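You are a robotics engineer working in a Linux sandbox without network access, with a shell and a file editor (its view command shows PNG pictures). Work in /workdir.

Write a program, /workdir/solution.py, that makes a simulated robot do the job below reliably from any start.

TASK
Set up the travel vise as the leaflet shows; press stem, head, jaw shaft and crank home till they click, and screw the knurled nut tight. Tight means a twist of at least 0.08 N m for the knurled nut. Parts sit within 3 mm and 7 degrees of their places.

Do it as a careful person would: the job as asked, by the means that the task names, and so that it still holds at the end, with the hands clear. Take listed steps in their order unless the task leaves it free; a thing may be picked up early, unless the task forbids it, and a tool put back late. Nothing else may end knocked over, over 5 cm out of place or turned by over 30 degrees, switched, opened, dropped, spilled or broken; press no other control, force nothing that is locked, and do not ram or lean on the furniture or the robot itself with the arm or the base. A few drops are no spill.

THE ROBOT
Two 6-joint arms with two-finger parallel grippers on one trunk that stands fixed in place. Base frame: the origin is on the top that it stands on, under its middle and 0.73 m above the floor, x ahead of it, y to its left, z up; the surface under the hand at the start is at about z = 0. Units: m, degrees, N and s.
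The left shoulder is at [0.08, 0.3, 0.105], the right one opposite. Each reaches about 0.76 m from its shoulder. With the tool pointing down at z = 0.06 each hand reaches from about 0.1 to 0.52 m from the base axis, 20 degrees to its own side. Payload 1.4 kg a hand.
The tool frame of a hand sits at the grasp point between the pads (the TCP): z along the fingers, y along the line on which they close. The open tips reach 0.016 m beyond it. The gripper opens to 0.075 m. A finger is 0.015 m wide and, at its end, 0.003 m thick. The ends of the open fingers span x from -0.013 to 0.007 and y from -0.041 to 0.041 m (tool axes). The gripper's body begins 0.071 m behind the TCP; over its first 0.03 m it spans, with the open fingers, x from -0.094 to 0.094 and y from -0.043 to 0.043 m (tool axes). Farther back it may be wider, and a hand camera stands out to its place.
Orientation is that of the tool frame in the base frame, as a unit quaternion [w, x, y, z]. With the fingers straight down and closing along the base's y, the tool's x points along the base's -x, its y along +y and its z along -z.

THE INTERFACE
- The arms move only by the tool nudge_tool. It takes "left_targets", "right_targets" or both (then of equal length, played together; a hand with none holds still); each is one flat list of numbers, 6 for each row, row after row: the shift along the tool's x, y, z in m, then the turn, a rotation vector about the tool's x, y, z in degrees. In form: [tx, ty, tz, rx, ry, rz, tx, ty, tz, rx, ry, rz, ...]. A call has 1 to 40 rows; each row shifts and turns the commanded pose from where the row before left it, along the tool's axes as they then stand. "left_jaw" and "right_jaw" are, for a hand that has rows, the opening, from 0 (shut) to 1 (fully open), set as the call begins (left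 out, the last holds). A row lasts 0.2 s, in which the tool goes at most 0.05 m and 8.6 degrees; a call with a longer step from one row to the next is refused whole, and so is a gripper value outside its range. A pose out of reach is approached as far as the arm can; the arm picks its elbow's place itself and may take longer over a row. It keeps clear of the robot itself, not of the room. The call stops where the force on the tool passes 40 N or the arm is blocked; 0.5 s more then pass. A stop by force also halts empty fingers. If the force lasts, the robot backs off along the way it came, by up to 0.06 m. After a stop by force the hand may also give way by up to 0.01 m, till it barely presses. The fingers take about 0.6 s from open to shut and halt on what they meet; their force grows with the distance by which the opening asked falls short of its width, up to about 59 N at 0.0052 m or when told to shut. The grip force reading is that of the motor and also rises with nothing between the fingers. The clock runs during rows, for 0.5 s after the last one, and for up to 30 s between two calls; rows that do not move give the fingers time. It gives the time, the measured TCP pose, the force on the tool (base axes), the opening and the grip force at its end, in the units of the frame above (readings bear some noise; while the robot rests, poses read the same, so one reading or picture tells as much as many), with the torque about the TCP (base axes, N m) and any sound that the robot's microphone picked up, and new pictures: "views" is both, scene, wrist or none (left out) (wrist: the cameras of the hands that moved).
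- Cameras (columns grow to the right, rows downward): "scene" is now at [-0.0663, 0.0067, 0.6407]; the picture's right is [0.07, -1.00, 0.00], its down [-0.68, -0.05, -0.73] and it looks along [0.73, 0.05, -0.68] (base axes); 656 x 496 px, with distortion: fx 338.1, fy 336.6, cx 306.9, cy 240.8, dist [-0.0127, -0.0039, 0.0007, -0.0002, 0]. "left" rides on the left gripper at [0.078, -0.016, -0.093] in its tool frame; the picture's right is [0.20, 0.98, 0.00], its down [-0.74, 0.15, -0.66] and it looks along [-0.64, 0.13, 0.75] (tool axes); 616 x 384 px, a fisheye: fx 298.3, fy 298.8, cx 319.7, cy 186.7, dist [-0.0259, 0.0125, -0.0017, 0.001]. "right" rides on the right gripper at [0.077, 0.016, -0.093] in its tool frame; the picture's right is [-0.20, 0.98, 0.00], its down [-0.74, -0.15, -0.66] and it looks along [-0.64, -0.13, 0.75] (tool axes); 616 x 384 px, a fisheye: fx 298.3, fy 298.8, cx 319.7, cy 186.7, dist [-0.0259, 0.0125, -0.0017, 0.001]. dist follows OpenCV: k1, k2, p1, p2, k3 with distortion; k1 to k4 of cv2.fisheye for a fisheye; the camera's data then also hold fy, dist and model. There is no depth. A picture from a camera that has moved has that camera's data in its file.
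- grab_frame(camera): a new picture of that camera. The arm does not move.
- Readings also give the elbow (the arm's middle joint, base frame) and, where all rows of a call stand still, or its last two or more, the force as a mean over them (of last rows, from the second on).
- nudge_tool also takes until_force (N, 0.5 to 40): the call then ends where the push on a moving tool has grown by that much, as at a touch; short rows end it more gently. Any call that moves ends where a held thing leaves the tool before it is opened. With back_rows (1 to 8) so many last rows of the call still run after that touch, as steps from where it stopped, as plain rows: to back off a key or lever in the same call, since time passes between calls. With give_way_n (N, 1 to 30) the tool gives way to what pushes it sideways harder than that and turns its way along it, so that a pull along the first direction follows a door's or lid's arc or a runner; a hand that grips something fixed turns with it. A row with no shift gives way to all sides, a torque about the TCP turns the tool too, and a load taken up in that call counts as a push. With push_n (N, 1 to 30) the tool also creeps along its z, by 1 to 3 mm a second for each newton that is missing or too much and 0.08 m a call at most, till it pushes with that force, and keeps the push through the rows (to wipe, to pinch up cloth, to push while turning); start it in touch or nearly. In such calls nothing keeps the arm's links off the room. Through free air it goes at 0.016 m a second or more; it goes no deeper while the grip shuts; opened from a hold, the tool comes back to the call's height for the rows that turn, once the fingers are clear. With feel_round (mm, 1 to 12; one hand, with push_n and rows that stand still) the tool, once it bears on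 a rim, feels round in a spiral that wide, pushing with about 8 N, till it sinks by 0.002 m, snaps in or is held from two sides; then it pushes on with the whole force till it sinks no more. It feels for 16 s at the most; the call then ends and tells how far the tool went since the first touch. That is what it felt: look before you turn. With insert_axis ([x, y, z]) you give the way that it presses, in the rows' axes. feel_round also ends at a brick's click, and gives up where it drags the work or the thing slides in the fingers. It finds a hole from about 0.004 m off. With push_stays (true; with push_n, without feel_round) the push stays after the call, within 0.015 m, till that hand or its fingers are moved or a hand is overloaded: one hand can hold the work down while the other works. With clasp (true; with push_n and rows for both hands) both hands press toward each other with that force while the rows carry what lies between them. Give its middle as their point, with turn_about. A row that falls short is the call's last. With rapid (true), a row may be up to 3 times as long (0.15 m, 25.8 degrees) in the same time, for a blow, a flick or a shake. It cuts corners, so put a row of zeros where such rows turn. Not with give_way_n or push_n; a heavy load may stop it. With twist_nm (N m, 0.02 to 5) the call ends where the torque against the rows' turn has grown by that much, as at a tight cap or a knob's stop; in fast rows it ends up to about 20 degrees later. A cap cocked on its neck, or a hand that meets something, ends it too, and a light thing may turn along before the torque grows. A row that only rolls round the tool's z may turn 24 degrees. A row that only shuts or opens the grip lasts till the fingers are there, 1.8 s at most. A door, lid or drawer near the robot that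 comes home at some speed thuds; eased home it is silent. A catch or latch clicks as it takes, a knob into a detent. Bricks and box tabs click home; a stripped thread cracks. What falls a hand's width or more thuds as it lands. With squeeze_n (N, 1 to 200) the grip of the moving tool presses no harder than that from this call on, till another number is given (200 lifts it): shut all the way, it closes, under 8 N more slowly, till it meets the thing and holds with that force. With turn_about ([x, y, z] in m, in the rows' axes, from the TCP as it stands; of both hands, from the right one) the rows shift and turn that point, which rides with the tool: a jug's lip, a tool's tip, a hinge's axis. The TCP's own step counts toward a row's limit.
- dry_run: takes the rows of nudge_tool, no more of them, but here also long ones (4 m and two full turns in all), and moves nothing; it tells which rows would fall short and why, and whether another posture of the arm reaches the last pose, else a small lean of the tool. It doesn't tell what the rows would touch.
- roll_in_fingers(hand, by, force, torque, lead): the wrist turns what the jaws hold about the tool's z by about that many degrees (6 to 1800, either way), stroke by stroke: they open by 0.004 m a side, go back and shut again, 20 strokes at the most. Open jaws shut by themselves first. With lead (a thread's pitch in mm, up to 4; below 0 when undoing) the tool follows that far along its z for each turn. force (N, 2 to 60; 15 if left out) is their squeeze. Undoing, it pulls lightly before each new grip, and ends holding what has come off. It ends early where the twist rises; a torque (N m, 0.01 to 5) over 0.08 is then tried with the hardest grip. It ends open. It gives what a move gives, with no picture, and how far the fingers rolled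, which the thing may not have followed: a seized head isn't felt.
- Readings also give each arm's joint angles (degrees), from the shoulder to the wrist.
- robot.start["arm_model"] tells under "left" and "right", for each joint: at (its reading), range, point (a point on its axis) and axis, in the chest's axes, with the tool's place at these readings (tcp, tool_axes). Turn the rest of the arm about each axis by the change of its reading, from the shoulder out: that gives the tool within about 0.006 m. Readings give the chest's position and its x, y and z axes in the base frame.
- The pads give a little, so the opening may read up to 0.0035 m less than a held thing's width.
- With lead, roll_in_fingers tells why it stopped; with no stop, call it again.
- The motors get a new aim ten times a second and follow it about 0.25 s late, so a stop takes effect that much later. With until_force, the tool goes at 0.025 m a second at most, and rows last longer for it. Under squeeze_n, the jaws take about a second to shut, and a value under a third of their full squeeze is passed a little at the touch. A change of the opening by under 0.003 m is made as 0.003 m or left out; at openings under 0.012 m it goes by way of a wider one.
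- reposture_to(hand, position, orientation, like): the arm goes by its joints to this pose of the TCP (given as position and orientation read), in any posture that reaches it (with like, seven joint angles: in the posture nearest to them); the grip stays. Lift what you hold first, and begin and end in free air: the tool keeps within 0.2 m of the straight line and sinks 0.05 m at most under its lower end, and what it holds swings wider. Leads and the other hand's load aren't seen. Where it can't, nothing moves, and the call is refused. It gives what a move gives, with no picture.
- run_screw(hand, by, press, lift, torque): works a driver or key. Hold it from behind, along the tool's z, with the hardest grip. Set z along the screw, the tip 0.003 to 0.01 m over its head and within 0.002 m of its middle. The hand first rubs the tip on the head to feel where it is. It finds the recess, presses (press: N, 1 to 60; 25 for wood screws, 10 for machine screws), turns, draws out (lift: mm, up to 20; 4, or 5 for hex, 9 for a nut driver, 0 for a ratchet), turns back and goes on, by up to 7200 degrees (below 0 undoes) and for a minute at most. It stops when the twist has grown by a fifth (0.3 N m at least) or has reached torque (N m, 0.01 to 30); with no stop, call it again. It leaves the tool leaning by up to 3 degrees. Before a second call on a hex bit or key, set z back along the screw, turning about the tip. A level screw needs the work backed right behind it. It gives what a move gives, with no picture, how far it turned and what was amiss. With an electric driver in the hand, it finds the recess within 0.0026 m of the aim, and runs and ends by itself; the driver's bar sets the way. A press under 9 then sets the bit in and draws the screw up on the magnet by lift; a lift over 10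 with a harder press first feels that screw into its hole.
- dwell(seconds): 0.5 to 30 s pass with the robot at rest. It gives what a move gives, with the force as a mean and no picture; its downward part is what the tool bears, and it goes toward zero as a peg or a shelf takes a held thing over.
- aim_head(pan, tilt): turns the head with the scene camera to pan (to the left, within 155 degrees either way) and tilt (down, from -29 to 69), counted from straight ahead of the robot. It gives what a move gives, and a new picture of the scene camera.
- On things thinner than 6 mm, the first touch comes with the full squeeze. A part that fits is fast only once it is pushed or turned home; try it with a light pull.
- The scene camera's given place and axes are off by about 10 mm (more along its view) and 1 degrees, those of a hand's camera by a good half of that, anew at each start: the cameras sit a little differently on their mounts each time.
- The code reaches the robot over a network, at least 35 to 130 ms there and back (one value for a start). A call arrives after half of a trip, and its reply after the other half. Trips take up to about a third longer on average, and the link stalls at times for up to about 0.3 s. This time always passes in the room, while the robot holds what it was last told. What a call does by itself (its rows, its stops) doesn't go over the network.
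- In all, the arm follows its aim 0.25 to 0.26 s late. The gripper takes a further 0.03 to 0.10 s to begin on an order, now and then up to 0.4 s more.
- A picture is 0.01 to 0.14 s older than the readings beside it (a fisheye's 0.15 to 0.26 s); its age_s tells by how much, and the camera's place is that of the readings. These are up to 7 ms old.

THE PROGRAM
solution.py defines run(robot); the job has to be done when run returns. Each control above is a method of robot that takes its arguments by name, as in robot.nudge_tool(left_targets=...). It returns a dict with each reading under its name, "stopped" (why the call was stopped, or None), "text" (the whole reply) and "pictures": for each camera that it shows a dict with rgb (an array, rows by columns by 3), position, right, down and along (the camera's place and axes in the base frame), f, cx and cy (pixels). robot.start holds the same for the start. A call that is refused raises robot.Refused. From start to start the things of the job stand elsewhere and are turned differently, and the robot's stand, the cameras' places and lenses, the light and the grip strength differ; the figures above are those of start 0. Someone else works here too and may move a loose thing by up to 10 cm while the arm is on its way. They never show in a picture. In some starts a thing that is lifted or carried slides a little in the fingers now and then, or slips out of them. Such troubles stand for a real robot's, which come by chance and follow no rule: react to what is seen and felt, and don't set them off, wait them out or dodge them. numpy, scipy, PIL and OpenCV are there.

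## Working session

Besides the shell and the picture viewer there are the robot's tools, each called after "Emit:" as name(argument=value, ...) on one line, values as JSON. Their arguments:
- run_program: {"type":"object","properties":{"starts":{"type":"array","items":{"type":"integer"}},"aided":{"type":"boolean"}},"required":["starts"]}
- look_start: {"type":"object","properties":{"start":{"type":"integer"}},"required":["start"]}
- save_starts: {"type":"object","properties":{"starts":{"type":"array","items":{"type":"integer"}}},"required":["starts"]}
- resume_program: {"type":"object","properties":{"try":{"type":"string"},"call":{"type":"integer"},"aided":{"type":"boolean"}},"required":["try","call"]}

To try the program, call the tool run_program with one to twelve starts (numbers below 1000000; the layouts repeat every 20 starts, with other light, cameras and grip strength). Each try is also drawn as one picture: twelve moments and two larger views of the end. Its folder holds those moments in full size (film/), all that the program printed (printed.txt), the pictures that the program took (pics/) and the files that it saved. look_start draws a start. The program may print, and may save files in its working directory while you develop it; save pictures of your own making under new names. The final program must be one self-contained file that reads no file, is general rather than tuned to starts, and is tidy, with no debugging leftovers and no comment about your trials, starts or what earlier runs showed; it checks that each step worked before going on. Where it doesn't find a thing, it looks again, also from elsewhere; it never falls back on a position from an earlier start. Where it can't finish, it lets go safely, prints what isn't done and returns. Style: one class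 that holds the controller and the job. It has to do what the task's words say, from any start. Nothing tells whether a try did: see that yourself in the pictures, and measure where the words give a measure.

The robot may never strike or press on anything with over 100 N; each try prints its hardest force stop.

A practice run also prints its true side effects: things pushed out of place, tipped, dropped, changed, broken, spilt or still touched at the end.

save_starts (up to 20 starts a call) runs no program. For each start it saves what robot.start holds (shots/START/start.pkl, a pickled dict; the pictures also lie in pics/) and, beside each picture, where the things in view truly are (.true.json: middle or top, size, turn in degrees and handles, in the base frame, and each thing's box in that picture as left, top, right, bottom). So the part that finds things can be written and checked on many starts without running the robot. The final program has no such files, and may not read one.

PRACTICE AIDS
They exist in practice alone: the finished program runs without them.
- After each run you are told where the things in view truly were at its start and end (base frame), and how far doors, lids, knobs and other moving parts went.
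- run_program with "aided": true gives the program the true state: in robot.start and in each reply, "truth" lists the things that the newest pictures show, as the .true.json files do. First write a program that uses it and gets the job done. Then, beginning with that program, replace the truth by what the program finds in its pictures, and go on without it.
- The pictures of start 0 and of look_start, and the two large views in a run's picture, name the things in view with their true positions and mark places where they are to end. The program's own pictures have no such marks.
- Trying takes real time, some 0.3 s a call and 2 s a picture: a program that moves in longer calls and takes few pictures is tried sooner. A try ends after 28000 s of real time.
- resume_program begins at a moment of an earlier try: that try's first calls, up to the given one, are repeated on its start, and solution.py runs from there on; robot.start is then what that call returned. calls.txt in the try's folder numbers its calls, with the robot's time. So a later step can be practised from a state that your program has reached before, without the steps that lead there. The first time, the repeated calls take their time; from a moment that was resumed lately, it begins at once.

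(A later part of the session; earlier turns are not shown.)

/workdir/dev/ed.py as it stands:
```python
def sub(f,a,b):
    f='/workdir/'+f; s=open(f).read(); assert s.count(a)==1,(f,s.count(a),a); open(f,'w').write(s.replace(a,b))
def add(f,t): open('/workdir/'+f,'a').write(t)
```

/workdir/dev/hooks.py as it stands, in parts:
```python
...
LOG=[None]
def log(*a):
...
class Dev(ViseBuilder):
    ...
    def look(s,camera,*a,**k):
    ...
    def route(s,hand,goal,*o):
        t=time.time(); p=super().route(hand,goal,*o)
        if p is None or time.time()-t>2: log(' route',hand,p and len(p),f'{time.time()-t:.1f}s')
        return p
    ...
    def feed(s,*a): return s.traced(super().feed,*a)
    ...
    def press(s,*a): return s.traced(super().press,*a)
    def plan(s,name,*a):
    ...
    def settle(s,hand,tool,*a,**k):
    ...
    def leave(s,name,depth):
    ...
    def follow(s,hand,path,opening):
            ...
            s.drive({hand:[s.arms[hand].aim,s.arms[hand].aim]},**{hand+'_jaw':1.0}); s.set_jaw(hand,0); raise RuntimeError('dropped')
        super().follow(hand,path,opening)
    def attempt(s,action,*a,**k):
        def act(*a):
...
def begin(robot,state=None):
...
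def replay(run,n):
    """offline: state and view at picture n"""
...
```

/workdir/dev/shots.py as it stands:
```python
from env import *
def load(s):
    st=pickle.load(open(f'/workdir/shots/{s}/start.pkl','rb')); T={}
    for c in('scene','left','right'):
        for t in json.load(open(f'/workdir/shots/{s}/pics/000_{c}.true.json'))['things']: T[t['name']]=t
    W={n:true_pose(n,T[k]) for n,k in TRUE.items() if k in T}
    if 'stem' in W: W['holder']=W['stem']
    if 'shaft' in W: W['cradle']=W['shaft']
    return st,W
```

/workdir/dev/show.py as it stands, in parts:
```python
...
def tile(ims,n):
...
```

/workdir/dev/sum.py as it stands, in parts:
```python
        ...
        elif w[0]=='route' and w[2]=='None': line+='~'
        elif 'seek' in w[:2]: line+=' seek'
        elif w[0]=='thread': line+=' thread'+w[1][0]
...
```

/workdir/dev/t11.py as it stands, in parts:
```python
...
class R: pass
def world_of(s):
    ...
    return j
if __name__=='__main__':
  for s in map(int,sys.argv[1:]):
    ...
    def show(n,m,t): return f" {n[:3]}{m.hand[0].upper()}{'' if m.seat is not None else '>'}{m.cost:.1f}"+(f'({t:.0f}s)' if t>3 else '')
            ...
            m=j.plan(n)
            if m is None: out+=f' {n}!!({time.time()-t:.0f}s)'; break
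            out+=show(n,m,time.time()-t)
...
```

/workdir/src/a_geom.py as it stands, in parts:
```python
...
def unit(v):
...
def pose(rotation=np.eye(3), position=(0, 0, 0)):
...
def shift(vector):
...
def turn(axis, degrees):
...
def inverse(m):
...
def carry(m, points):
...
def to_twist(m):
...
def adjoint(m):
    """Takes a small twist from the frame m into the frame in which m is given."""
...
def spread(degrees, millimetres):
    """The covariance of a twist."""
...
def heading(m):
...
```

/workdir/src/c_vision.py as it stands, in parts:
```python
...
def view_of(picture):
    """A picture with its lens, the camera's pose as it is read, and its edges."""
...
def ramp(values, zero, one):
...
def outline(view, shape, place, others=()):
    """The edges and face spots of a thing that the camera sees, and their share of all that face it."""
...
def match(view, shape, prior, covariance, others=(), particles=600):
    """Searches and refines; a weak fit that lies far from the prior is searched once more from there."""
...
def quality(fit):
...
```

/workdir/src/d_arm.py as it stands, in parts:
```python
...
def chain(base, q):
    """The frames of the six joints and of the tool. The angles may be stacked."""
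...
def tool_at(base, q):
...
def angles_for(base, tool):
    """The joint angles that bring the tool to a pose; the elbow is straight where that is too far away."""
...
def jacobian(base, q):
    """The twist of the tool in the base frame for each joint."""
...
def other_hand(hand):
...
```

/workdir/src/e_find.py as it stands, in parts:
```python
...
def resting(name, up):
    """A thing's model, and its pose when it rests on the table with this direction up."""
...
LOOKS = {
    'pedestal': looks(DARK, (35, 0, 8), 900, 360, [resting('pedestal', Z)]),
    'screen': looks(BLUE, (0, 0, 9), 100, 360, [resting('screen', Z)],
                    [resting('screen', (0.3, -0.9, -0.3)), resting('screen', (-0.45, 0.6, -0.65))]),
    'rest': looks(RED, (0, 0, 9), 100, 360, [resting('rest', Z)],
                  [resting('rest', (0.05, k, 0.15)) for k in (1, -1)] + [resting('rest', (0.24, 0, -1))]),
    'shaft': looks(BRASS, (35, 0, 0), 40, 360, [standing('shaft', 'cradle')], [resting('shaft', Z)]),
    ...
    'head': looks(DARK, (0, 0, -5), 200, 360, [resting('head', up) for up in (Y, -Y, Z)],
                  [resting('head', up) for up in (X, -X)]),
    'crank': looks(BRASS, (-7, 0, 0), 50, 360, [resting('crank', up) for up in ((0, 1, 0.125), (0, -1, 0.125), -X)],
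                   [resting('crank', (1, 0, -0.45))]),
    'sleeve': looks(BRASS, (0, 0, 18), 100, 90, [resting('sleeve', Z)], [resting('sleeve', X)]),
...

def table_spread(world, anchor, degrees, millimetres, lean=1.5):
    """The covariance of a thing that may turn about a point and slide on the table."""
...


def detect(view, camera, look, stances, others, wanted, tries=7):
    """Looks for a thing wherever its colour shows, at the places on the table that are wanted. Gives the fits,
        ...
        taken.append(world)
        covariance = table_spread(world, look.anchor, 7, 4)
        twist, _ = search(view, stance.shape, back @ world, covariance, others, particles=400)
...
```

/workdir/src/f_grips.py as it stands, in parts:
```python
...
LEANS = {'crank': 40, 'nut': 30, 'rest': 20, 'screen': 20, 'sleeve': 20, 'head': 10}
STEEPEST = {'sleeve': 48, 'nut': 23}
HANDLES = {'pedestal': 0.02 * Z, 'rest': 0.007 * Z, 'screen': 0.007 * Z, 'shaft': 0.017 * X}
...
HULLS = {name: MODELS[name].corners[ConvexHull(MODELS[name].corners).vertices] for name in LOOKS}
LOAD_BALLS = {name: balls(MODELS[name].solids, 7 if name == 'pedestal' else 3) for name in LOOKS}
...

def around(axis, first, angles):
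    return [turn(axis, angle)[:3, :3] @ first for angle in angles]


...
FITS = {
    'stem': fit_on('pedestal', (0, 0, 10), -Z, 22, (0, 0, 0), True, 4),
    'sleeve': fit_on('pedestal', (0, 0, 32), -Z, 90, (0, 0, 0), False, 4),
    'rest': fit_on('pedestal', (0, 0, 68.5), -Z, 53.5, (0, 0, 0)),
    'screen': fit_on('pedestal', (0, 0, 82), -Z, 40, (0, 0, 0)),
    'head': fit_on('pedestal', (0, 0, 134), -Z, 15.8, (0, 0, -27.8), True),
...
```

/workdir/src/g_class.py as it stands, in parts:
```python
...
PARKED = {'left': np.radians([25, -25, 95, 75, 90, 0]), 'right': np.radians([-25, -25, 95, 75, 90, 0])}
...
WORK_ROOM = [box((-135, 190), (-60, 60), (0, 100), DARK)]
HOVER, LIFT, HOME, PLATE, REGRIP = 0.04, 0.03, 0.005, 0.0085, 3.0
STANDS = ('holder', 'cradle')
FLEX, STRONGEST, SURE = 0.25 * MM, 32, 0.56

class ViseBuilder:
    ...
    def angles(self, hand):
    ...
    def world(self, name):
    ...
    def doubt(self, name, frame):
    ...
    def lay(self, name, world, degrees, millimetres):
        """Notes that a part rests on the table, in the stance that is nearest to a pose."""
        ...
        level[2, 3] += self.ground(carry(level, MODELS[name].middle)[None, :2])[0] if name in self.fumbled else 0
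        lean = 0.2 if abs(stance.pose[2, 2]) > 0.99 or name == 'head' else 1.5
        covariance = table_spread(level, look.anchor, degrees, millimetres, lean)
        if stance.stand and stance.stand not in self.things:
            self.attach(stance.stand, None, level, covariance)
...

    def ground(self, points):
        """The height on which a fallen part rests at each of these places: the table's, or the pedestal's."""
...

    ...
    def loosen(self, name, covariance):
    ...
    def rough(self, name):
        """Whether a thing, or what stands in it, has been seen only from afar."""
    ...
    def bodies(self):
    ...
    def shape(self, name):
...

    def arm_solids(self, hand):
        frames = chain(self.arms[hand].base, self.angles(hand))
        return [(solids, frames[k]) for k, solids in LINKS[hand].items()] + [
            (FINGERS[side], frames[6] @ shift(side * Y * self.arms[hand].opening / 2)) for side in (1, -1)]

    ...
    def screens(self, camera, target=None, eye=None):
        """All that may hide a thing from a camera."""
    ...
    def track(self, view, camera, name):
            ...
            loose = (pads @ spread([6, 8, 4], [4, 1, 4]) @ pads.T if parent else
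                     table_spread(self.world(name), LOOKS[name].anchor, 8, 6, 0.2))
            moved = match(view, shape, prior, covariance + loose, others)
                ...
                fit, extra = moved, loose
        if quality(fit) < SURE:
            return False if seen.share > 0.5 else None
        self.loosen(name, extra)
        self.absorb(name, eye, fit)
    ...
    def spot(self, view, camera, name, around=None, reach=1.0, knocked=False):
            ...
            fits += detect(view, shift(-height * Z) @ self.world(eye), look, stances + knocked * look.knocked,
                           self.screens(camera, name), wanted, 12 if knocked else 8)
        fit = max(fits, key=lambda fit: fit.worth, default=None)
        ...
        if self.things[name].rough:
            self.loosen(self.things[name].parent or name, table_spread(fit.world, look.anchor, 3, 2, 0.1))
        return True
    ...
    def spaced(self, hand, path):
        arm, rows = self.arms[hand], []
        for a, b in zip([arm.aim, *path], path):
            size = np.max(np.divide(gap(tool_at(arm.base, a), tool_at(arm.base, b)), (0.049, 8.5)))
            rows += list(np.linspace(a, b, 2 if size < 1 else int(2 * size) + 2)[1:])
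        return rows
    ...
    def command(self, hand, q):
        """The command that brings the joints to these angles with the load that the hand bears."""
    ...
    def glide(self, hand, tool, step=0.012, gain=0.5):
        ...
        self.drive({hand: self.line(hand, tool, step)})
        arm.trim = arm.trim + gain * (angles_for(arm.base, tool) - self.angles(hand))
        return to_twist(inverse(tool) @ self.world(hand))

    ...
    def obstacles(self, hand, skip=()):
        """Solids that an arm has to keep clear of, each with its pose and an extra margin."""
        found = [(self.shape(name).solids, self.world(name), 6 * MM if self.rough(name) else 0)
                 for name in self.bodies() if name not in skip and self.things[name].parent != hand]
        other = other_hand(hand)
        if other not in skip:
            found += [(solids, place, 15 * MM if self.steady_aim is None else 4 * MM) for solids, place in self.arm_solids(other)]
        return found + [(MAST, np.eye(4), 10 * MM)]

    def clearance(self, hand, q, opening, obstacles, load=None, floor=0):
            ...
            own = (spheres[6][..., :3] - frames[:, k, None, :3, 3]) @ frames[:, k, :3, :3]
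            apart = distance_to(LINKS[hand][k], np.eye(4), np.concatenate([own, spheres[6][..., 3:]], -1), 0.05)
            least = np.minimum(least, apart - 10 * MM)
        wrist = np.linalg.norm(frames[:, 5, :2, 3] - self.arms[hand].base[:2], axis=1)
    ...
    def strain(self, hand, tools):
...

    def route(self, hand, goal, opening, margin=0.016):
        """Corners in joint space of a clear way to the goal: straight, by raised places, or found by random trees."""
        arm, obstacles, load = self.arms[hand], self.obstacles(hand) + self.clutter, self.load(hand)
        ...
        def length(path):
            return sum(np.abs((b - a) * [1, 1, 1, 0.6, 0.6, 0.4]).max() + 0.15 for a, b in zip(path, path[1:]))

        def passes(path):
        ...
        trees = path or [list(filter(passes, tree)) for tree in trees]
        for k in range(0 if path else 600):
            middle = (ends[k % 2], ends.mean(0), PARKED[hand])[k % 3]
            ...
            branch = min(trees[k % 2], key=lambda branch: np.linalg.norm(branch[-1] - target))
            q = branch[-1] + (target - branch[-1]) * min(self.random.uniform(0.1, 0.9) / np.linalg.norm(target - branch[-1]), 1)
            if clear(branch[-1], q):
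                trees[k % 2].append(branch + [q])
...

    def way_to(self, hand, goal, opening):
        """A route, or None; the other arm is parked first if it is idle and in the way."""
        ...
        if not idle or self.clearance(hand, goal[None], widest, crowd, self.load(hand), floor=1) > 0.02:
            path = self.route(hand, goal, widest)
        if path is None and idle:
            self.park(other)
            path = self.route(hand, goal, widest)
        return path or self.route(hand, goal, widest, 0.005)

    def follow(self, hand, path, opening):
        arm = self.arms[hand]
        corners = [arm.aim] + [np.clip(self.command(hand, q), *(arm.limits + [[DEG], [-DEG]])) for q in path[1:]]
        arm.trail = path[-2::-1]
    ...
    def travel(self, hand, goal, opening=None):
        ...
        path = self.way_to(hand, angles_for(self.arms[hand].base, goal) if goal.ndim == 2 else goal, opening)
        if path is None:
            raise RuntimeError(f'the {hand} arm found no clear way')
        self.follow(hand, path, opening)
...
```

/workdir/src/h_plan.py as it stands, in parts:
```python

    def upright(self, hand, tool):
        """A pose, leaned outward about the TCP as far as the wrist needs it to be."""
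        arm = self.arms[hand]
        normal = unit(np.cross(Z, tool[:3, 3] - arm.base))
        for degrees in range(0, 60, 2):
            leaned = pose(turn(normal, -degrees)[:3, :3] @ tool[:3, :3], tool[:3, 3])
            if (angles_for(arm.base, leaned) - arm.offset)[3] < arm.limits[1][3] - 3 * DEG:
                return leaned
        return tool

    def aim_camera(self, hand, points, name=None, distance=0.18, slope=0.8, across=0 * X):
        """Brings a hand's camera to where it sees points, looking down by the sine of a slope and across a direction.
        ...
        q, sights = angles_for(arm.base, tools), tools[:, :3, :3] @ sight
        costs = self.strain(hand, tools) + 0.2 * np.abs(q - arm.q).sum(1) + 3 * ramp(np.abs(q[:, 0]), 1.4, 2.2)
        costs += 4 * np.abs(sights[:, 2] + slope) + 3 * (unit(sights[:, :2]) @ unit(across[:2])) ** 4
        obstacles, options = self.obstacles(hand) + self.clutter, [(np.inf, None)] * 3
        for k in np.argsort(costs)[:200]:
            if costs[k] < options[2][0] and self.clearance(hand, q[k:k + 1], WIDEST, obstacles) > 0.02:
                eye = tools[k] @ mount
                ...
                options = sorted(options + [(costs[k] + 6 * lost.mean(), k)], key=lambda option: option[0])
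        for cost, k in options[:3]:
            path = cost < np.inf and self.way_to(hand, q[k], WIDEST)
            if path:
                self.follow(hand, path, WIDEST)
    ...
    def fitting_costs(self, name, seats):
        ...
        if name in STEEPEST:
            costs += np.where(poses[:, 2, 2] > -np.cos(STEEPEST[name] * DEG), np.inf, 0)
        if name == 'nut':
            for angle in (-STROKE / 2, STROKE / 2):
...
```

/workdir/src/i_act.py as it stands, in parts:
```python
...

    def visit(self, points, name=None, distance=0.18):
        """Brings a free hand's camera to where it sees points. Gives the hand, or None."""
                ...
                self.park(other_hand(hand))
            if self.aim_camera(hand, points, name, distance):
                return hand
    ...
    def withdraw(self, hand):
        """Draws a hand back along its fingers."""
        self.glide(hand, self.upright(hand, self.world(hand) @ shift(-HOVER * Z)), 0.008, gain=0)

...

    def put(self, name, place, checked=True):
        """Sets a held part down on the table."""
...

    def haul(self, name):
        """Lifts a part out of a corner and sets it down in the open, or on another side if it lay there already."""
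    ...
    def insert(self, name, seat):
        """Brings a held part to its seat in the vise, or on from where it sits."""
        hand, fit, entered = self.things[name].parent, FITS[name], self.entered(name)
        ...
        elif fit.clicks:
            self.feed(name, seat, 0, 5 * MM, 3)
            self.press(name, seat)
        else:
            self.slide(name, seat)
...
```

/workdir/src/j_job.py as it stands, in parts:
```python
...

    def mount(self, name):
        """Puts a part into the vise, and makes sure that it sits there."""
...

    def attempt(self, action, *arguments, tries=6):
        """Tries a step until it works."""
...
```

```bash
cd /workdir/dev; cat > t32.py <<'F'
from hooks import *
import random,collections; random.seed(int(sys.argv[1])); rng=np.random.default_rng(0)
fs=glob.glob('/workdir/runs/04[67]*/state_p*.pkl'); random.shuffle(fs); os.chdir('/workdir/v'); LOG[0]=sys.stdout
real=collections.defaultdict(list); fake=collections.defaultdict(list); t0=time.time()
for f in fs:
    if time.time()-t0>240: break
    j=begin(Record(start={},Refused=Exception),f); c,v=j.extra[0],view_of(j.extra[1])
    if c=='scene': continue
    eye=EYES[c]
    for n in j.bodies():
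        if n not in LOOKS or j.rough(n) or n in j.done or np.linalg.norm(j.world(n)[:3,3]-j.world(eye)[:3,3])>.22: continue
        for k,store in enumerate((real,fake)):
            a=rng.uniform(0,6.28); W=shift(k*rng.uniform(.03,.07)*np.array([np.cos(a),np.sin(a),0]))@j.world(n); prior=inverse(j.world(eye))@W; o=j.screens(c,n)
            s=outline(v,MODELS[n],prior,o)
            if s.weights.sum()<50 or s.share<.5: break
            fit=match(v,MODELS[n],prior,j.doubt(n,eye)+spread(.3,.4),o); store[n+('*' if j.things[n].parent in HANDS else '')].append(quality(fit))
for n in sorted(real): print(n,len(real[n]),np.percentile(real[n],[0,2,10,50]),'| fake',len(fake[n]),np.percentile(fake[n] or [0],[50,90,98,100]))
F
python t32.py 1
```

```text
crank 69 [0.24 0.61 0.7  0.8 ] | fake 61 [0.07 0.14 0.18 0.2 ]
crank* 130 [0.52 0.6  0.67 0.76] | fake 109 [0.09 0.18 0.23 0.33]
head 64 [0.1  0.67 0.72 0.76] | fake 57 [0.11 0.24 0.32 0.36]
head* 52 [0.63 0.64 0.68 0.74] | fake 45 [0.11 0.2  0.28 0.36]
nut 27 [0.66 0.71 0.81 0.86] | fake 21 [0.04 0.12 0.23 0.3 ]
nut* 9 [0.74 0.75 0.76 0.84] | fake 8 [0.05 0.06 0.08 0.08]
pedestal 28 [0.74 0.74 0.76 0.82] | fake 27 [0.18 0.41 0.43 0.43]
pedestal* 19 [0.65 0.65 0.67 0.8 ] | fake 18 [0.17 0.29 0.35 0.37]
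rest 27 [0.15 0.46 0.74 0.83] | fake 21 [0.17 0.59 0.77 0.78]
rest* 23 [0.7  0.7  0.72 0.83] | fake 17 [0.11 0.34 0.46 0.51]
screen 65 [0.23 0.24 0.25 0.27] | fake 55 [0.17 0.28 0.3  0.31]
screen* 21 [0.76 0.77 0.78 0.8 ] | fake 18 [0.13 0.23 0.31 0.33]
shaft 23 [0.54 0.54 0.55 0.62] | fake 23 [0.15 0.26 0.3  0.32]
shaft* 49 [0.61 0.62 0.65 0.7 ] | fake 35 [0.13 0.21 0.23 0.23]
sleeve 32 [0.07 0.12 0.66 0.85] | fake 31 [0.08 0.14 0.36 0.62]
sleeve* 38 [0.65 0.69 0.72 0.82] | fake 33 [0.08 0.2  0.23 0.25]
stem 87 [0.53 0.54 0.58 0.72] | fake 83 [0.24 0.42 0.49 0.72]
stem* 61 [0.39 0.48 0.58 0.71] | fake 51 [0.21 0.35 0.4  0.77]
```

```bash
cd /workdir; cp -r src src_047; cat > /tmp/e1.py <<'F'
import sys; sys.path.insert(0,'/workdir/dev')
from ed import *
# --- reachable
sub('src/h_plan.py','''    def upright(self, hand, tool):
        """A pose, leaned outward about the TCP as far as the wrist needs it to be."""
        arm = self.arms[hand]
        normal = unit(np.cross(Z, tool[:3, 3] - arm.base))
        for degrees in range(0, 60, 2):
            leaned = pose(turn(normal, -degrees)[:3, :3] @ tool[:3, :3], tool[:3, 3])
            if (angles_for(arm.base, leaned) - arm.offset)[3] < arm.limits[1][3] - 3 * DEG:
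                return leaned
        return tool
''','''    def reachable(self, hand, tool):
        """A pose, turned about the TCP as far as the ends of the joints need it to be."""
        arm, weights = self.arms[hand], np.array([0.01, 0.01, 0.01, 1, 1, 1])
        low, high = arm.limits + arm.offset + np.radians([[3, 3, 20, 3, 3, 3], [-3] * 6])
        q = angles_for(arm.base, tool)
        for _ in range(6 * ((q < low) | (q > high)).any()):
            q = np.clip(q, low, high)
            free, back = (q > low) & (q < high), inverse(tool_at(arm.base, q))
            rows = weights[:, None] * (adjoint(back) @ jacobian(arm.base, q))[:, free]
            q[free] += np.clip(np.linalg.lstsq(rows, weights * to_twist(back @ tool), rcond=None)[0], -0.3, 0.3)
        return tool_at(arm.base, np.clip(q, low, high))
''')
for f in('src/h_plan.py','src/i_act.py'):
    s=open(f).read().replace('self.upright(','self.reachable('); open(f,'w').write(s)
# --- drive clips
sub('src/g_class.py','''        arm, rows = self.arms[hand], []
        for a, b in zip([arm.aim, *path], path):
''','''        arm, rows = self.arms[hand], []
        path = np.clip(path, *(arm.limits + [[DEG / 2], [-DEG / 2]]))
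        for a, b in zip([arm.aim, *path], path):
''')
sub('src/g_class.py','''[np.clip(self.command(hand, q), *(arm.limits + [[DEG], [-DEG]])) for q in path[1:]]''','''[self.command(hand, q) for q in path[1:]]''')
sub('src/g_class.py','''        arm.trim = arm.trim + gain * (angles_for(arm.base, tool) - self.angles(hand))
''','''        arm.trim = np.clip(arm.trim + gain * (angles_for(arm.base, tool) - self.angles(hand)), -4 * DEG, 4 * DEG)
''')
# --- parked arm, margins
sub('src/g_class.py','''    def arm_solids(self, hand):
        frames = chain(self.arms[hand].base, self.angles(hand))
''','''    def arm_solids(self, hand, parked=False):
        frames = chain(self.arms[hand].base, PARKED[hand] if parked else self.angles(hand))
''')
sub('src/g_class.py','''        """Solids that an arm has to keep clear of, each with its pose and an extra margin."""
        found = [(self.shape(name).solids, self.world(name), 6 * MM if self.rough(name) else 0)
                 for name in self.bodies() if name not in skip and self.things[name].parent != hand]
        other = other_hand(hand)
        if other not in skip:
            found += [(solids, place, 15 * MM if self.steady_aim is None else 4 * MM) for solids, place in self.arm_solids(other)]
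        return found + [(MAST, np.eye(4), 10 * MM)]
''','''        """Solids that an arm has to keep clear of, each with its pose and an extra margin. If the other arm is to be
        skipped, it counts as parked."""
        found = [(self.shape(name).solids, self.world(name), 6 * MM if self.rough(name) else 0)
                 for name in self.bodies() if name not in skip and self.things[name].parent != hand]
        other, margin = other_hand(hand), 4 * MM if self.steady_aim is not None else 15 * MM
        found += [(solids, place, margin) for solids, place in self.arm_solids(other, other in skip)]
        return found + [(MAST, np.eye(4), ALOOF)]
''')
sub('src/g_class.py','''np.concatenate([own, spheres[6][..., 3:]], -1), 0.05)
            least = np.minimum(least, apart - 10 * MM)''','''np.concatenate([own, spheres[6][..., 3:]], -1))
            least = np.minimum(least, apart - ALOOF)''')
sub('src/g_class.py','''HOVER, LIFT, HOME, PLATE, REGRIP = 0.04, 0.03, 0.005, 0.0085, 3.0''','''HOVER, LIFT, HOME, PLATE, ALOOF, REGRIP = 0.04, 0.03, 0.005, 0.0085, 0.02, 3.0''')
# --- stances
sub('src/e_find.py','''[resting('screen', (0.3, -0.9, -0.3)), resting('screen', (-0.45, 0.6, -0.65))]''','''[resting('screen', up) for up in ((0.45, -0.89, 0), (-0.45, 0.89, 0), (0, 0.69, -0.73), -Y)]''')
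sub('src/e_find.py','''[resting('rest', (0.05, k, 0.15)) for k in (1, -1)] + [resting('rest', (0.24, 0, -1))]''','''[resting('rest', up) for up in ((-0.05, 0.98, 0.19), (-0.05, -0.98, 0.19), (0.21, 0, -0.98))]''')
sub('src/e_find.py','''[resting('head', up) for up in (X, -X)]''','''[resting('head', up) for up in (X, -X, (-0.85, 0, 0.52), (0.91, 0, 0.42))]''')
sub('src/e_find.py','''[resting('crank', (1, 0, -0.45))]''','''[resting('crank', (0.96, 0, -0.27))]''')
# --- verdicts
sub('src/g_class.py','''        if quality(fit) < SURE:
            return False if seen.share > 0.5 else None
''','''        if quality(fit) < DOUBTFUL:
            return False if seen.share > 0.5 else None
        if quality(fit) < SURE and np.greater(gap(prior, fit.place), (2.5 * MM, 3)).any():
            return None
''')
sub('src/g_class.py','''FLEX, STRONGEST, SURE = 0.25 * MM, 32, 0.56''','''FLEX, STRONGEST, SURE, DOUBTFUL = 0.25 * MM, 32, 0.56, 0.47''')
F
python /tmp/e1.py; cd dev; python t11.py 0 1 2 3 4 5 6 7 8 9 > /tmp/a.txt & cd /workdir/dev; python t11.py 10 11 12 13 14 15 16 17 18 19; wait; cat /tmp/a.txt
```

```text
10: resL>3.0 | pedL0.0 steL0.0 sleR0.0 resL0.0 scrR0.0 heaR>7.3 heaL0.0 shaR0.2 craL>9.3 craL0.2 nutL>4.3 nutR1.3
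11: resL>3.0 | pedR1.2 steL0.0 sleR0.0 resL0.0 scrR2.0 heaL>10.8 heaL>7.3 heaL0.0 shaR0.2 craR>9.5 craL0.2 nutR1.3
12: heaL>10.8 craR>9.9 | pedR1.4 steL0.0 sleR0.0 resR0.0 scrR0.0 heaL>7.3 heaL0.0 shaR0.2 craL0.2 nut!!(0s)
13: | pedL0.0 steL0.0 sleR0.0 resR0.0 scrR0.0 heaL>7.3 heaL0.0 shaR0.9 craR>9.3 craL0.2 nutR1.3
14: resL>3.0 nutL>4.3 | pedL0.0 steL0.0 sleL0.0 resL0.0 scrR0.0 heaR>7.3 heaL0.0 shaR0.2 craL>9.3 craL0.2 nutR1.3
15: nutR>4.3 | pedR0.0 steL0.0 sleL0.0 resR2.1 scrR0.0 head!!(1s) shaR0.2 craL>9.3 craL0.2 nutR1.3
16: resL>3.0 craL>9.9 | pedR0.0 steL0.0 sleL0.0 resL0.0 scrR2.0 heaL>7.3 heaL0.0 shaR0.9 craL0.2 nutR1.3
17: resR>3.0 craL>9.3 nutL>4.3 | pedL0.0 steL0.0 sleR0.0 resL0.0 scrR>3.0 scrL0.0 heaL>7.4 heaL0.0 shaR0.2 craL0.2 nutR1.3
18: | pedR0.0 steR0.0 sleR0.0 resR0.3 scrR0.0 heaL>7.3 heaL0.0 shaR1.0 craR>9.3 craL0.3 nutR1.3
19: resR>3.2 | pedL0.0 steL0.0 sleL0.0 resL0.0 scrR2.0 head!!(1s) shaR0.2 craL>10.3 craL0.2 nutR1.3
0: | pedL0.8 steL0.0 sleL0.0 resL1.3 scrR0.0 heaR>11.9 heaL>7.3 heaL0.0 shaR0.2 craL>10.4 craL0.2 nutR1.3
1: resR>3.0 nutL>4.3 | pedR0.0 steL0.0 sleL0.0 resL0.0 scrR2.0 heaL>7.3 heaL0.0 shaR0.9 craR>9.6 craL0.2 nutR1.3
2: scrR>3.0 | pedR0.0 steL0.0 sleL0.0 resR0.0 scrR0.0 heaL>7.3 heaL0.0 shaR0.9 craR>9.3 craL0.2 nutL>4.3 nutR1.3
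3: resL>3.0 | pedL0.0 steL0.0 sleR0.0 resL0.0 scrR2.4 heaR>10.9 heaL>7.3 heaL0.0 shaR0.2 craL>9.3 craL0.2 nutR1.3
4: resL>3.0 | pedL0.0 steL0.0 sleL0.0 resL0.0 scrR0.0 heaR>7.3 heaL0.0 shaR0.2 craL>13.3 craL>9.3 craL0.2 nutR1.3
5: resL>3.0 nutL>4.4 | pedL1.0 steL0.0 sleL0.0 resL0.0 scrR0.3 heaL>7.3 heaL0.0 shaR0.2 craL>10.0 craL0.2 nutR1.3
6: scrL>5.0 | pedL1.3 steL0.0 sleR0.0 resR0.0 scrL0.0 heaL>10.8 heaL>7.3 heaL0.0 shaR0.2 craR>9.3 craL0.2 nutR>5.4 nutR1.3
7: scrL>3.0 | pedL0.0 steL0.0 sleL0.0 resL0.0 scrL0.0 heaL>7.3 heaL0.0 shaR0.2 craR>9.3 craL0.2 nutR1.3
8: nutL>4.3 | pedR0.1 steL0.0 sleR0.0 resR0.0 scrR2.0 heaR>7.4 heaR0.0 shaR0.2 craL>9.3 craL0.2 nutR1.3Traceback (most recent call last):
  File "/workdir/dev/t11.py", line 18, in <module>
    try: m=j.plan(n,True); j.lay(n,m.place,1,1); out+=show(n,m,time.time()-t)
                                   ^^^^^^^
AttributeError: 'NoneType' object has no attribute 'place'
```

```bash
cd /workdir/dev; python - <<'E'
from hooks import *
for f in sorted(glob.glob('/workdir/runs/04[5-7]*/state_t*.pkl')):
    d=pickle.load(open(f,'rb'))[1]; n=d['now']
    if n['stopped'] and 'left the' in n['stopped']:
        h='left' if '(left' in n['stopped'] else 'right'
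        print(f[14:],[k for k,t in d['things'].items() if t.parent==h and 'eye' not in k],n[h+'_gripper_width'],n[h+'_grasp_force'],n[h+'_position'],'thud' in n['text'])
E
```

```text
045_start0/state_t21.pkl ['pedestal'] 0.0 45.0 [0.4513, -0.0158, 0.3284] True
046_start1/state_t123.pkl ['stem'] 0.0 44.5 [0.3599, 0.087, 0.1366] False
047_start2/state_t544.pkl ['head'] 0.0 42.8 [0.3877, -0.1404, 0.0669] False
047_start2/state_t859.pkl ['crank'] 0.0103 56.2 [0.1578, 0.1517, 0.0332] False
047_start32/state_t260.pkl ['rest'] 0.0 42.2 [0.2605, -0.2998, 0.0776] False
047_start32/state_t688.pkl ['crank'] 0.0 42.1 [0.1832, 0.1538, 0.0866] False
047_start5/state_t93.pkl ['pedestal'] 0.0 45.6 [0.4037, -0.1006, 0.1001] False
```

```bash
cd /workdir; cat > /tmp/e2.py <<'F'
import sys; sys.path.insert(0,'/workdir/dev')
from ed import *
# --- fallen parts may lean
sub('src/g_class.py','''        lean = 0.2 if abs(stance.pose[2, 2]) > 0.99 or name == 'head' else 1.5
        covariance = table_spread(level, look.anchor, degrees, millimetres, lean)
''','''        lean = 0.2 if abs(stance.pose[2, 2]) > 0.99 or name == 'head' else 1.5
        covariance = table_spread(level, look.anchor, degrees, millimetres, max(lean, self.askew(name)))
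''')
sub('src/g_class.py','''    def ground(self, points):''','''    def askew(self, name):
        """By how many degrees and mm a part may be off its stance; one that has fallen may lean on something."""
        return np.clip(60 * MODELS[name].radius, 1, 4) if name in self.fumbled else 0.1

    def ground(self, points):''')
sub('src/g_class.py','''table_spread(self.world(name), LOOKS[name].anchor, 8, 6, 0.2))''','''table_spread(self.world(name), LOOKS[name].anchor, 8, 6, self.askew(name)))''')
sub('src/g_class.py','''                           self.screens(camera, name), wanted, 12 if knocked else 8)''','''                           self.screens(camera, name), wanted, 14 if knocked else 8, max(self.askew(name), 1.5))''')
sub('src/g_class.py','''            self.loosen(self.things[name].parent or name, table_spread(fit.world, look.anchor, 3, 2, 0.1))''','''            self.loosen(self.things[name].parent or name, table_spread(fit.world, look.anchor, 3, 2, self.askew(name)))''')
sub('src/e_find.py','''others, wanted, tries=7):''','''others, wanted, tries, lean):''')
sub('src/e_find.py','''table_spread(world, look.anchor, 7, 4)''','''table_spread(world, look.anchor, 7, 4, lean)''')
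sub('src/e_find.py','''degrees, millimetres, lean=1.5):''','''degrees, millimetres, lean):''')
# --- put, set_down
s=open('src/i_act.py').read()
a,b=s.index('    def put(self'),s.index('    def haul(self')
s=s[:a]+'''    def lower(self, name, tool, heights):
        """Lowers a held part through heights over a pose of the tool until it bears, and lets go of it."""
        hand = self.things[name].parent
        for height in heights:
            self.glide(hand, shift(height * Z) @ tool, gain=0)
            if self.world(hand)[2, 3] - tool[2, 3] - height > 3.5 * MM:
                break
        self.arms[hand].burden = 0
        self.glide(hand, shift(-2 * MM * Z) @ self.world(hand), gain=0)
        reached = self.world(name)
        self.let_go(hand)
        self.lay(name, reached, 3, 2)
        self.things[name].rough = True
        self.withdraw(hand)

    def put(self, name, place, checked=True):
        """Sets a held part down on the table."""
        hand = self.things[name].parent

        def tool(height):
            return shift(height * Z) @ place @ inverse(self.things[name].local)
        self.travel(hand, tool(LIFT))
        self.settle(hand, tool(0.012), 1.5 * MM)
        if checked:
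            self.check_hold(hand, name)
        self.settle(hand, tool(0.006), 1.5 * MM)
        self.lower(name, tool(0), np.arange(4, -9 if checked else -18, -1.5) * MM)
        if name not in self.fumbled:
            self.things[name].rough = False
            self.things[name].rough = not self.look(hand, name).seen[name]

    def set_down(self, name, overturn=False):
        """Puts a held part on a free place of the table, however it sits in the fingers; if need be it is let go
        leaning, or right where it is. To overturn it, it is laid on another of its sides."""
        self.fumbled.add(name)
        hand, (places, costs) = self.things[name].parent, self.stages(name)
        arm, obstacles = self.arms[hand], self.obstacles(hand, (other_hand(hand),)) + self.clutter
        alike = places[:, 2, :3] @ self.world(name)[2, :3]
        usual = np.max([places[:, 2, :3] @ stance.pose[2, :3] for stance in LOOKS[name].stances], axis=0) > 0.95
        costs = costs + (20 * (alike > 0.95) - 3 * usual if overturn else -2 * alike)
        leans = np.vstack([self.random.normal(size=(len(places), 3)) * [k, k, 0] for k in range(0, 36, 3)])
        places, costs = np.tile(places, (12, 1, 1)), np.tile(costs, 12) + np.linalg.norm(leans, axis=1) / 8
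        places[:, :3, :3] = Rotation.from_rotvec(leans * DEG).as_matrix() @ places[:, :3, :3]
        places[:, 2, 3] = 0.005 - (places[:, 2, :3] @ HULLS[name].T).min(1)
        tools, opening = places @ inverse(self.things[name].local), arm.opening + 0.016
        costs += sum(self.strain(hand, t) for t in (tools, shift(LIFT * Z) @ tools, tools @ shift(-HOVER * Z)))

        def roomy(k):
            q = angles_for(arm.base, np.array([tools[k], shift(LIFT * Z) @ tools[k], tools[k] @ shift(-HOVER * Z)]))
            return self.clearance(hand, q, opening, obstacles, floor=0.003) > 0.004
        for k in itertools.islice((k for k in np.argsort(costs)[:np.isfinite(costs).sum()] if roomy(k).all()), 3):
            path = self.way_to(hand, angles_for(arm.base, shift(LIFT * Z) @ tools[k]), None)
            if path:
                self.follow(hand, path, None)
                return self.put(name, places[k], checked=False)
        height = carry(self.world(name), HULLS[name])[:, 2].min()
        self.lower(name, self.world(hand), -np.arange(0, height + 0.012, 2 * MM))

'''+s[b:]
open('src/i_act.py','w').write(s)
# --- stem flow
sub('src/f_grips.py',"STEEPEST = {'sleeve': 48, 'nut': 23}","STEEPEST = {'stem': 35, 'sleeve': 48, 'nut': 23}")
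sub('src/h_plan.py','''            costs += np.where(poses[:, 2, 2] > -np.cos(STEEPEST[name] * DEG), np.inf, 0)
''','''            costs += np.where(steep(name, poses), 0, 2 if name == 'stem' and not self.entered(name) else np.inf)
''')
sub('src/f_grips.py','''def around(axis, first, angles):''','''def steep(name, poses):
    """Whether grips come from above enough to press a part home or to turn it."""
    return poses[..., 2, 2] < -np.cos(STEEPEST[name] * DEG)


def around(axis, first, angles):''')
sub('src/i_act.py','''        """Brings a held part to its seat in the vise, or on from where it sits."""''','''        """Brings a held part to its seat in the vise, or on from where it sits. A stem that sticks, or is held too
        much from the side, is left to drop in before it is pressed."""''')
sub('src/i_act.py','''            self.feed(name, seat, 0, 5 * MM, 3)
            self.press(name, seat)
''','''            stuck = self.feed(name, seat, 0, 5 * MM, 3) > 2 * HOME
            if name != 'stem' or entered or not stuck and steep(name, self.world(hand)):
                self.press(name, seat)
''')
sub('src/i_act.py','''    def visit(self, points, name=None, distance=0.18):''','''    def visit(self, points, name=None, distance=0.18, slope=0.8):''')
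sub('src/i_act.py','''self.aim_camera(hand, points, name, distance):''','''self.aim_camera(hand, points, name, distance, slope):''')
sub('src/h_plan.py','''name=None, distance=0.18, slope=0.8, across=0 * X):''','''name, distance, slope, across=0 * X):''')
s=open('src/j_job.py').read()
a,b=s.index('    def mount(self'),s.index('    def attempt(self')
s=s[:a]+'''    def sits(self, name):
        """Whether a part is down in its seat; in doubt, it is looked at from the side."""
        if not self.entered(name, FITS[name].travel - 2 * MM):
            hand = self.visit(carry(self.world(name), LOAD_BALLS[name][:8, :3]), name, 0.17, 0.3)
            if hand:
                self.loosen(name, spread(1, 0.5 + 2 * np.abs(FITS[name].way)))
                self.look(hand, name)
        return self.entered(name, FITS[name].travel - 2.7 * MM)

    def mount(self, name):
        """Puts a part into the vise, and makes sure that it has clicked or that it sits there."""
        fit = FITS[name]
        self.find('pedestal')
        for _ in range(2):
            if name not in self.clicked:
                self.insert(name, fit.seats[self.fetch(name).seat])
                if not self.leave(name, HOME * (fit.clicks and name not in self.clicked)) and name not in self.clicked:
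                    self.lose(name)
                    self.find(name)
            if name in self.clicked or not fit.clicks and self.sits(name):
                return
            self.fumbled.add(name)
        raise RuntimeError(f'the {name} does not sit in its place')

'''+s[b:]
s=s.replace('tries=6','tries=10')
open('src/j_job.py','w').write(s)
sub('dev/hooks.py',"        super().follow(hand,path,opening)\n    def attempt","""        if n:
            z=max(tool_at(s.arms[hand].base,np.linspace(a,b,10))[:,2,3].max() for a,b in zip(path,path[1:]))
            if z>.2: log(' high',n,f'{z*1000:.0f}',len(path))
        super().follow(hand,path,opening)
    def attempt""")
sub('dev/sum.py',"        elif 'seek' in w[:2]","        elif w[0]=='high': line+=' high'+w[2]\n        elif 'seek' in w[:2]")
F
python /tmp/e2.py; grep -n "route right None" -B3 -A3 runs/047_start5/log.txt | head -24 | cut -c1-200
```

```text
115-STEP sleeve True at [185.5, -60.9, 50.0] yaw -75.5 err [0.5, 2.1, -0.0] tyaw 15.0 tilt 0
116-== checkpoint sleeve call 296 t 414.9 offs [[-1.1, -0.3, 0.5, -1.6, -1.0, 2.5], [-1.6, 0.1, 0.3, 0.9, -0.6, 1.7]]
117-PLAN rest right grip 53 seat 0 cost 0.2 open 46 q [86.0, 43.0, 68.0, 69.0, 80.0, -91.0] -> [64.0, 0.0, 112.0, 61.0, 83.0, -40.0] [185.0, -62.0, 69.0] 0.0s
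118: route right None 0.0s
119: route right None 0.0s
120-TROUBLE 297 the right arm found no clear way travel < reach_for < pick < fetch < mount
121-== checkpoint t297 call 297 t 421.2 offs [[-1.1, -0.3, 0.5, -1.6, -1.0, 2.5], [-1.6, 0.1, 0.3, 0.9, -0.6, 1.7]]
122-PLAN rest left grip 17 seat 0 cost 0.2 open 46 q [-70.0, -22.0, 146.0, 53.0, 81.0, -66.0] -> [-71.0, 25.0, 82.0, 63.0, 91.0, 5.0] [185.0, -62.0, 69.0] 0.0s
--
125- jaw 306 left 0 -> 21.4 59.4
126- look 308 l rest 83; pede 79 d1.6,0.2; slee 84 d0.8,0.6  
127-== checkpoint restheld call 308 t 434.1 offs [[-1.1, -0.2, 0.4, -1.5, -1.1, 2.3], [-1.6, 0.1, 0.2, 0.9, -0.6, 1.7]]
128: route right None 5.0s
129- route right 5 4.8s
130- look 314 l rest 70; pede 87 d0.6,0.0; stem 63 d0.6,0.4; slee 72  
131- look 315 r pede 92 d2.9,0.6; rest 91 d1.9,0.5; stem 86 d0.7,0.2; slee 75 d0.6,0.3  
--
133- look 321 r rest 90; stem 84; slee 77  
134-  330 feed 51.9 50.1 48.7 47.2 at 47.2 side [-0.7, 0.4] rot [-0.0, -0.2, 0.3]
135- look 331 l rest 72; pede 85 d0.6,0.1; stem 65; slee 68  
136: route right None 5.3s
137-  351 feed 42.3 38.7 33.6 .. 13.5 11.0 9.3 7.4 5.6 3.4 1.7 1.0 1.0/1N at 1.0 side [0.6, -0.6] rot [0.2, -0.8, 0.3]
138- look 357 l rest 74 d2.4,1.1; pede 86 d0.7,0.1; stem 65; slee 78  
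139-  357 left True at -1.5 side [0.5, 0.4] rot [0.8, 0.9, 0.1]
```

```bash
cd /workdir/dev; cat > t33.py <<'F'
from hooks import *
j,c,v=replay('047_start5',315); h='right'; a=j.arms[h]; a.trail=[]
print(np.round(a.q/DEG),np.round(j.world(h)[:3,3]*1000),np.round(j.world(h)[:3,2],2),'left',np.round(j.arms['left'].q/DEG))
q=np.linspace(j.angles(h),PARKED[h],14); ob=j.obstacles(h)+j.clutter
print(np.round(j.clearance(h,q,WIDEST,ob)*1000)); print(np.round(j.clearance(h,q,WIDEST,[])*1000)); print(np.round(tool_at(a.base,q)[:,:3,3].T*1000))
for i,o in enumerate(ob):
    c=j.clearance(h,q,WIDEST,[o],floor=1)
    if (c<j.clearance(h,q,WIDEST,[],floor=1)-1e-6).any(): print(i,np.round(o[1][:3,3]*1000),np.round(c*1000))
t=time.time(); p=j.route(h,PARKED[h],WIDEST); print(p and np.round(np.array(p)/DEG),time.time()-t)
F
python t33.py
```

```text
[122. -31. 131.  81. 155. 106.] [ 101. -111.  162.] [ 0.78  0.44 -0.44] left [-70.  26.  65.  80.  92.   2.]
[ 21.  10. -18. -31. -36. -45. -57. -52. -19.  16.  30.  30.  30.  30.]
[29. 25. 30. 30. 30. 30. 30. 30. 30. 30. 30. 30. 30. 30.]
[[ 101.  126.  147.  166.  183.  199.  214.  228.  241.  252.  260.  264.  264.  259.]
 [-111. -123. -136. -150. -165. -182. -199. -219. -242. -267. -295. -326. -358. -393.]
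 [ 162.  162.  163.  166.  170.  176.  183.  192.  201.  212.  223.  235.  248.  262.]]
3 [184. -62. 134.] [29. 25. 29. 22. 13. 18. 21.  6. 23. 30. 30. 30. 30. 30.]
15 [105. 171. 342.] [ 29.  25.  30.  18. -16. -40. -28.   5.  30.  30.  30.  30.  30.  30.]
16 [185. -62. 397.] [ 29.  25.  14.  -8. -21. -45. -57. -52. -19.  16.  30.  30.  30.  30.]
17 [184. -61. 152.] [ 29.  10. -18. -31. -36. -38. -38. -12.   5.  23.  30.  30.  30.  30.]
18 [195. -58. 152.] [ 29.  25.  30.  13.  -2. -19. -17.  -4.  21.  30.  30.  30.  30.  30.]
19 [174. -64. 152.] [ 29.  15.  -6. -27. -29. -31. -26.  -2.  14.  30.  30.  30.  30.  30.]
20 [0. 0. 0.] [21. 13.  6. 27. 30. 30. 30. 30. 30. 30. 30. 30. 30. 30.]
 route right None 4.8s
None 4.772995948791504
```

```bash
cd /workdir; cat > /tmp/e3.py <<'F'
import sys; sys.path.insert(0,'/workdir/dev')
from ed import *
sub('src/g_class.py','''    def route(self, hand, goal, opening, margin=0.016):
        """Corners in joint space of a clear way to the goal: straight, by raised places, or found by random trees."""''','''    def route(self, hand, goal, opening, margin, effort):
        """Corners in joint space of a clear way to the goal: straight, by raised places, or found by random trees
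        with an effort. A load is carried low."""''')
sub('src/g_class.py','''            return sum(np.abs((b - a) * [1, 1, 1, 0.6, 0.6, 0.4]).max() + 0.15 for a, b in zip(path, path[1:]))
''','''            steps = np.abs(np.diff(path, axis=0) * [1, 1, 1, 0.6, 0.6, 0.4]).max(1) + 0.15
            return steps.sum() + (4 * tool_at(arm.base, np.array(path))[:, 2, 3].max() if load else 0)
''')
sub('src/g_class.py','''        for k in range(0 if path else 600):''','''        for k in range(0 if path else effort):''')
sub('src/g_class.py','''            q = branch[-1] + (target - branch[-1]) * min(self.random.uniform(0.1, 0.9) / np.linalg.norm(target - branch[-1]), 1)
            if clear(branch[-1], q):''','''            stride = min(self.random.uniform(0.1, 0.9), np.linalg.norm(target - branch[-1]))
            q = branch[-1] + stride * unit(target - branch[-1])
            if not (load and tool_at(arm.base, q)[2, 3] > 0.2 + k / 2000) and clear(branch[-1], q):''')
sub('src/g_class.py','''    def way_to(self, hand, goal, opening):''','''    def way_to(self, hand, goal, opening, effort=600):''')
sub('src/g_class.py','''            path = self.route(hand, goal, widest)
        if path is None and idle:
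            self.park(other)
            path = self.route(hand, goal, widest)
        return path or self.route(hand, goal, widest, 0.005)''','''            path = self.route(hand, goal, widest, 0.016, 0 if idle else effort)
        if path is None and idle:
            self.park(other)
            path = self.route(hand, goal, widest, 0.016, effort)
        return path or effort and self.route(hand, goal, widest, 0.005, 2 * effort)''')
sub('src/g_class.py','''        if path is None:
            raise RuntimeError(f'the {hand} arm found no clear way')''','''        if not path:
            raise RuntimeError(f'the {hand} arm found no clear way')''')
sub('src/h_plan.py','''+ 3 * ramp(np.abs(q[:, 0]), 1.4, 2.2)''','''+ 8 * ramp(np.abs(q[:, 0]), 1.4, 2.2)''')
sub('src/h_plan.py','''[(np.inf, None)] * 3
''','''[(np.inf, None)] * 8
''')
sub('src/h_plan.py','''costs[k] < options[2][0] and''','''costs[k] < min(options[7][0], options[0][0] + 2) and''')
sub('src/h_plan.py','''        for cost, k in options[:3]:
            path = cost < np.inf and self.way_to(hand, q[k], WIDEST)
''','''        for (cost, k), effort in zip(options[:8] + options[:2], [0] * 8 + [300] * 2):
            path = cost < options[0][0] + 2 and self.way_to(hand, q[k], WIDEST, effort)
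''')
sub('dev/hooks.py',"if p is None or time.time()-t>2:","if p is None and o[-1] or time.time()-t>2:")
sub('dev/t11.py',"""            try: m=j.plan(n,True); j.lay(n,m.place,1,1); out+=show(n,m,time.time()-t)
            except RuntimeError as e: out+=f' {n}!!'""","""            m=j.plan(n,True)
            if m: j.lay(n,m.place,1,1); out+=show(n,m,time.time()-t)
            else: out+=haul(j,n)""")
sub('dev/t11.py',"""            if m is None: out+=f' {n}!!({time.time()-t:.0f}s)'; break""","""            if m is None: out+=haul(j,n); break""")
sub('dev/t11.py',"""if __name__""","""def haul(j,n):
    try: return f' {n}HAUL'+j.plan_haul(n)[0]
    except RuntimeError: return f' {n}!!'
if __name__""")
F
python /tmp/e3.py; cd dev; python t11.py 9 12 15 19; python t24.py screen rest
```

```text
9: rest!! | pedL0.0 steL0.0 sleR0.0 rest!! scrR0.3 heaL>7.3 heaL0.0 shaR0.2 craL>9.3 craL0.2 nutR1.3
12: heaL>10.8 craR>9.9 | pedR1.4 steR0.0 sleR0.0 resR0.0 scrR0.0 heaL>7.3 heaL0.0 shaR0.2 craL0.2 nutHAULleft
15: nutR>4.3 | pedR0.0 steL0.0 sleL0.0 resR2.1 scrR0.0 headHAULleft shaR0.2 craL>9.3 craL0.2 nutR1.3
19: resR>3.2 | pedL0.0 steL0.0 sleL0.0 resL0.0 scrR2.0 headHAULleft shaR0.2 craL>10.3 craL0.2 nutR1.3
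screen 0 up [0. 0. 1.]: | L2 | R0 | R0 | R0 | L3 L0
screen 1 up [ 0.5 -0.9  0. ]: | !! | !! | !! | !! | !!
screen 2 up [-0.5  0.9  0. ]: | !! | !! | !! | !! | !!
screen 3 up [ 0.   0.7 -0.7]: | !! | !! | !! | !! | !!
screen 4 up [-0. -1.  0.]: | R13 L8 L0 | L9 L0 | L8 L0 | L8 L0 | L8 L0
rest 0 up [0. 0. 1.]: | L0 | L0 | L0 | L0 | R1
rest 1 up [-0.1  1.   0.2]: | L9 L0 | L13 R8 R0 | L13 R8 R0 | L9 L0 | L10 L0
rest 2 up [-0.1 -1.   0.2]: | L8 L0 | R13 L8 L0 | R10 L0 | R13 L8 L0 | L9 L0
rest 3 up [ 0.2  0.  -1. ]: | !! | !! | !! | !! | !!
```

```bash
cd /workdir/dev; cat > t34.py <<'F'
from t11 import *
j=world_of(9); n='rest'; W=j.world(n); print(np.round(W[:3,3]*1000),heading(W), np.round(j.world('leaflet 0')[:3,3]*1000))
first=j.handling(n,W[None]); g=GRIPS[n]
for h,hand in enumerate(HANDS):
    for k in np.argsort(first.costs[0,h])[:6]:
        if first.costs[0,h,k]==np.inf: continue
        T=first.tool(0,k); q=angles_for(j.arms[hand].base,T); ob=j.obstacles(hand,(n,other_hand(hand)))
        print(hand,k,first.costs[0,h,k],np.round(q/DEG),j.passable(n,hand,g,k,T,LIFT*Z),j.clearance(hand,q[None],.04,[])*1000,[(i,round(j.clearance(hand,q[None],.04,[o],floor=1)[0]*1000)) for i,o in enumerate(ob) if j.clearance(hand,q[None],.04,[o],floor=1)[0]<.004],len(ob))
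print([(b,np.round(j.world(b)[:3,3]*1000)) for b in j.bodies()])
F
python t34.py
```

```text
[ 147. -254.    0.] 29.999999999999996 [548. -21.   0.]
left 87 0.54179555 [-83.  52.  55.  45.  79. -20.] None [3.32] [(12, -22), (13, -31), (14, 0)] 20
left 86 1.4179939 [-84.  43.  76.  24.  75. -19.] None [3.05] [(12, -21), (13, -28)] 20
right 18 0.0 [ 29. -26. 149.  57.  90.  -1.] None [-47.] [(0, -47), (1, -47), (2, -47), (3, -47), (4, -47), (5, -47), (6, -47), (7, -47), (8, -47), (9, -47), (10, -47), (11, -47), (12, -47), (13, -47), (14, -47), (15, -47), (16, -47), (17, -47), (18, -47), (19, -47)] 20
right 19 0.0030309495 [ 29. -13. 144.  59.  90.  -1.] None [-47.] [(0, -47), (1, -47), (2, -47), (3, -47), (4, -47), (5, -47), (6, -47), (7, -47), (8, -47), (9, -47), (10, -47), (11, -47), (12, -47), (13, -47), (14, -47), (15, -47), (16, -47), (17, -47), (18, -47), (19, -47)] 20
right 92 0.27192512 [-17. -17. 150.  62.  76.  41.] None [-22.12] [(0, -22), (1, -22), (2, -22), (3, -22), (4, -22), (5, -22), (6, -22), (7, -22), (8, -22), (9, -22), (10, -22), (11, -22), (12, -22), (13, -22), (14, -22), (15, -22), (16, -22), (17, -22), (18, -22), (19, -22)] 20
right 128 0.32576287 [ 75. -19. 151.  62. 104. -43.] None [-24.15] [(0, -24), (1, -24), (2, -24), (3, -24), (4, -24), (5, -24), (6, -24), (7, -24), (8, -24), (9, -24), (10, -24), (11, -24), (12, -24), (13, -24), (14, -24), (15, -24), (16, -24), (17, -24), (18, -24), (19, -24)] 20
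right 20 0.3859278 [ 29.  -1. 138.  63.  90.  -1.] None [-42.57] [(0, -43), (1, -43), (2, -43), (3, -43), (4, -43), (5, -43), (6, -43), (7, -43), (8, -43), (9, -43), (10, -43), (11, -43), (12, -43), (13, -43), (14, -43), (15, -43), (16, -43), (17, -43), (18, -43), (19, -43)] 20
right 91 0.66352516 [ -8. -28. 152.  63.  82.  51.] None [-26.54] [(0, -27), (1, -27), (2, -27), (3, -27), (4, -27), (5, -27), (6, -27), (7, -27), (8, -27), (9, -27), (10, -27), (11, -27), (12, -27), (13, -27), (14, -27), (15, -27), (16, -27), (17, -27), (18, -27), (19, -27)] 20
[('pedestal', array([329., 157.,   0.])), ('screen', array([ 513., -401.,    0.])), ('rest', array([ 147., -254.,    0.])), ('cradle', array([305., -21.,  24.])), ('shaft', array([305., -21.,  24.])), ('holder', array([485., 170.,   4.])), ('stem', array([485., 170.,   4.])), ('head', array([501., 241.,  11.])), ('crank', array([489., 107.,  10.])), ('sleeve', array([411.,  47.,   0.])), ('nut', array([ 391., -116.,    0.])), ('leaflet 0', array([548., -21.,   0.])), ('leaflet 1', array([548., 539.,   0.]))]
```

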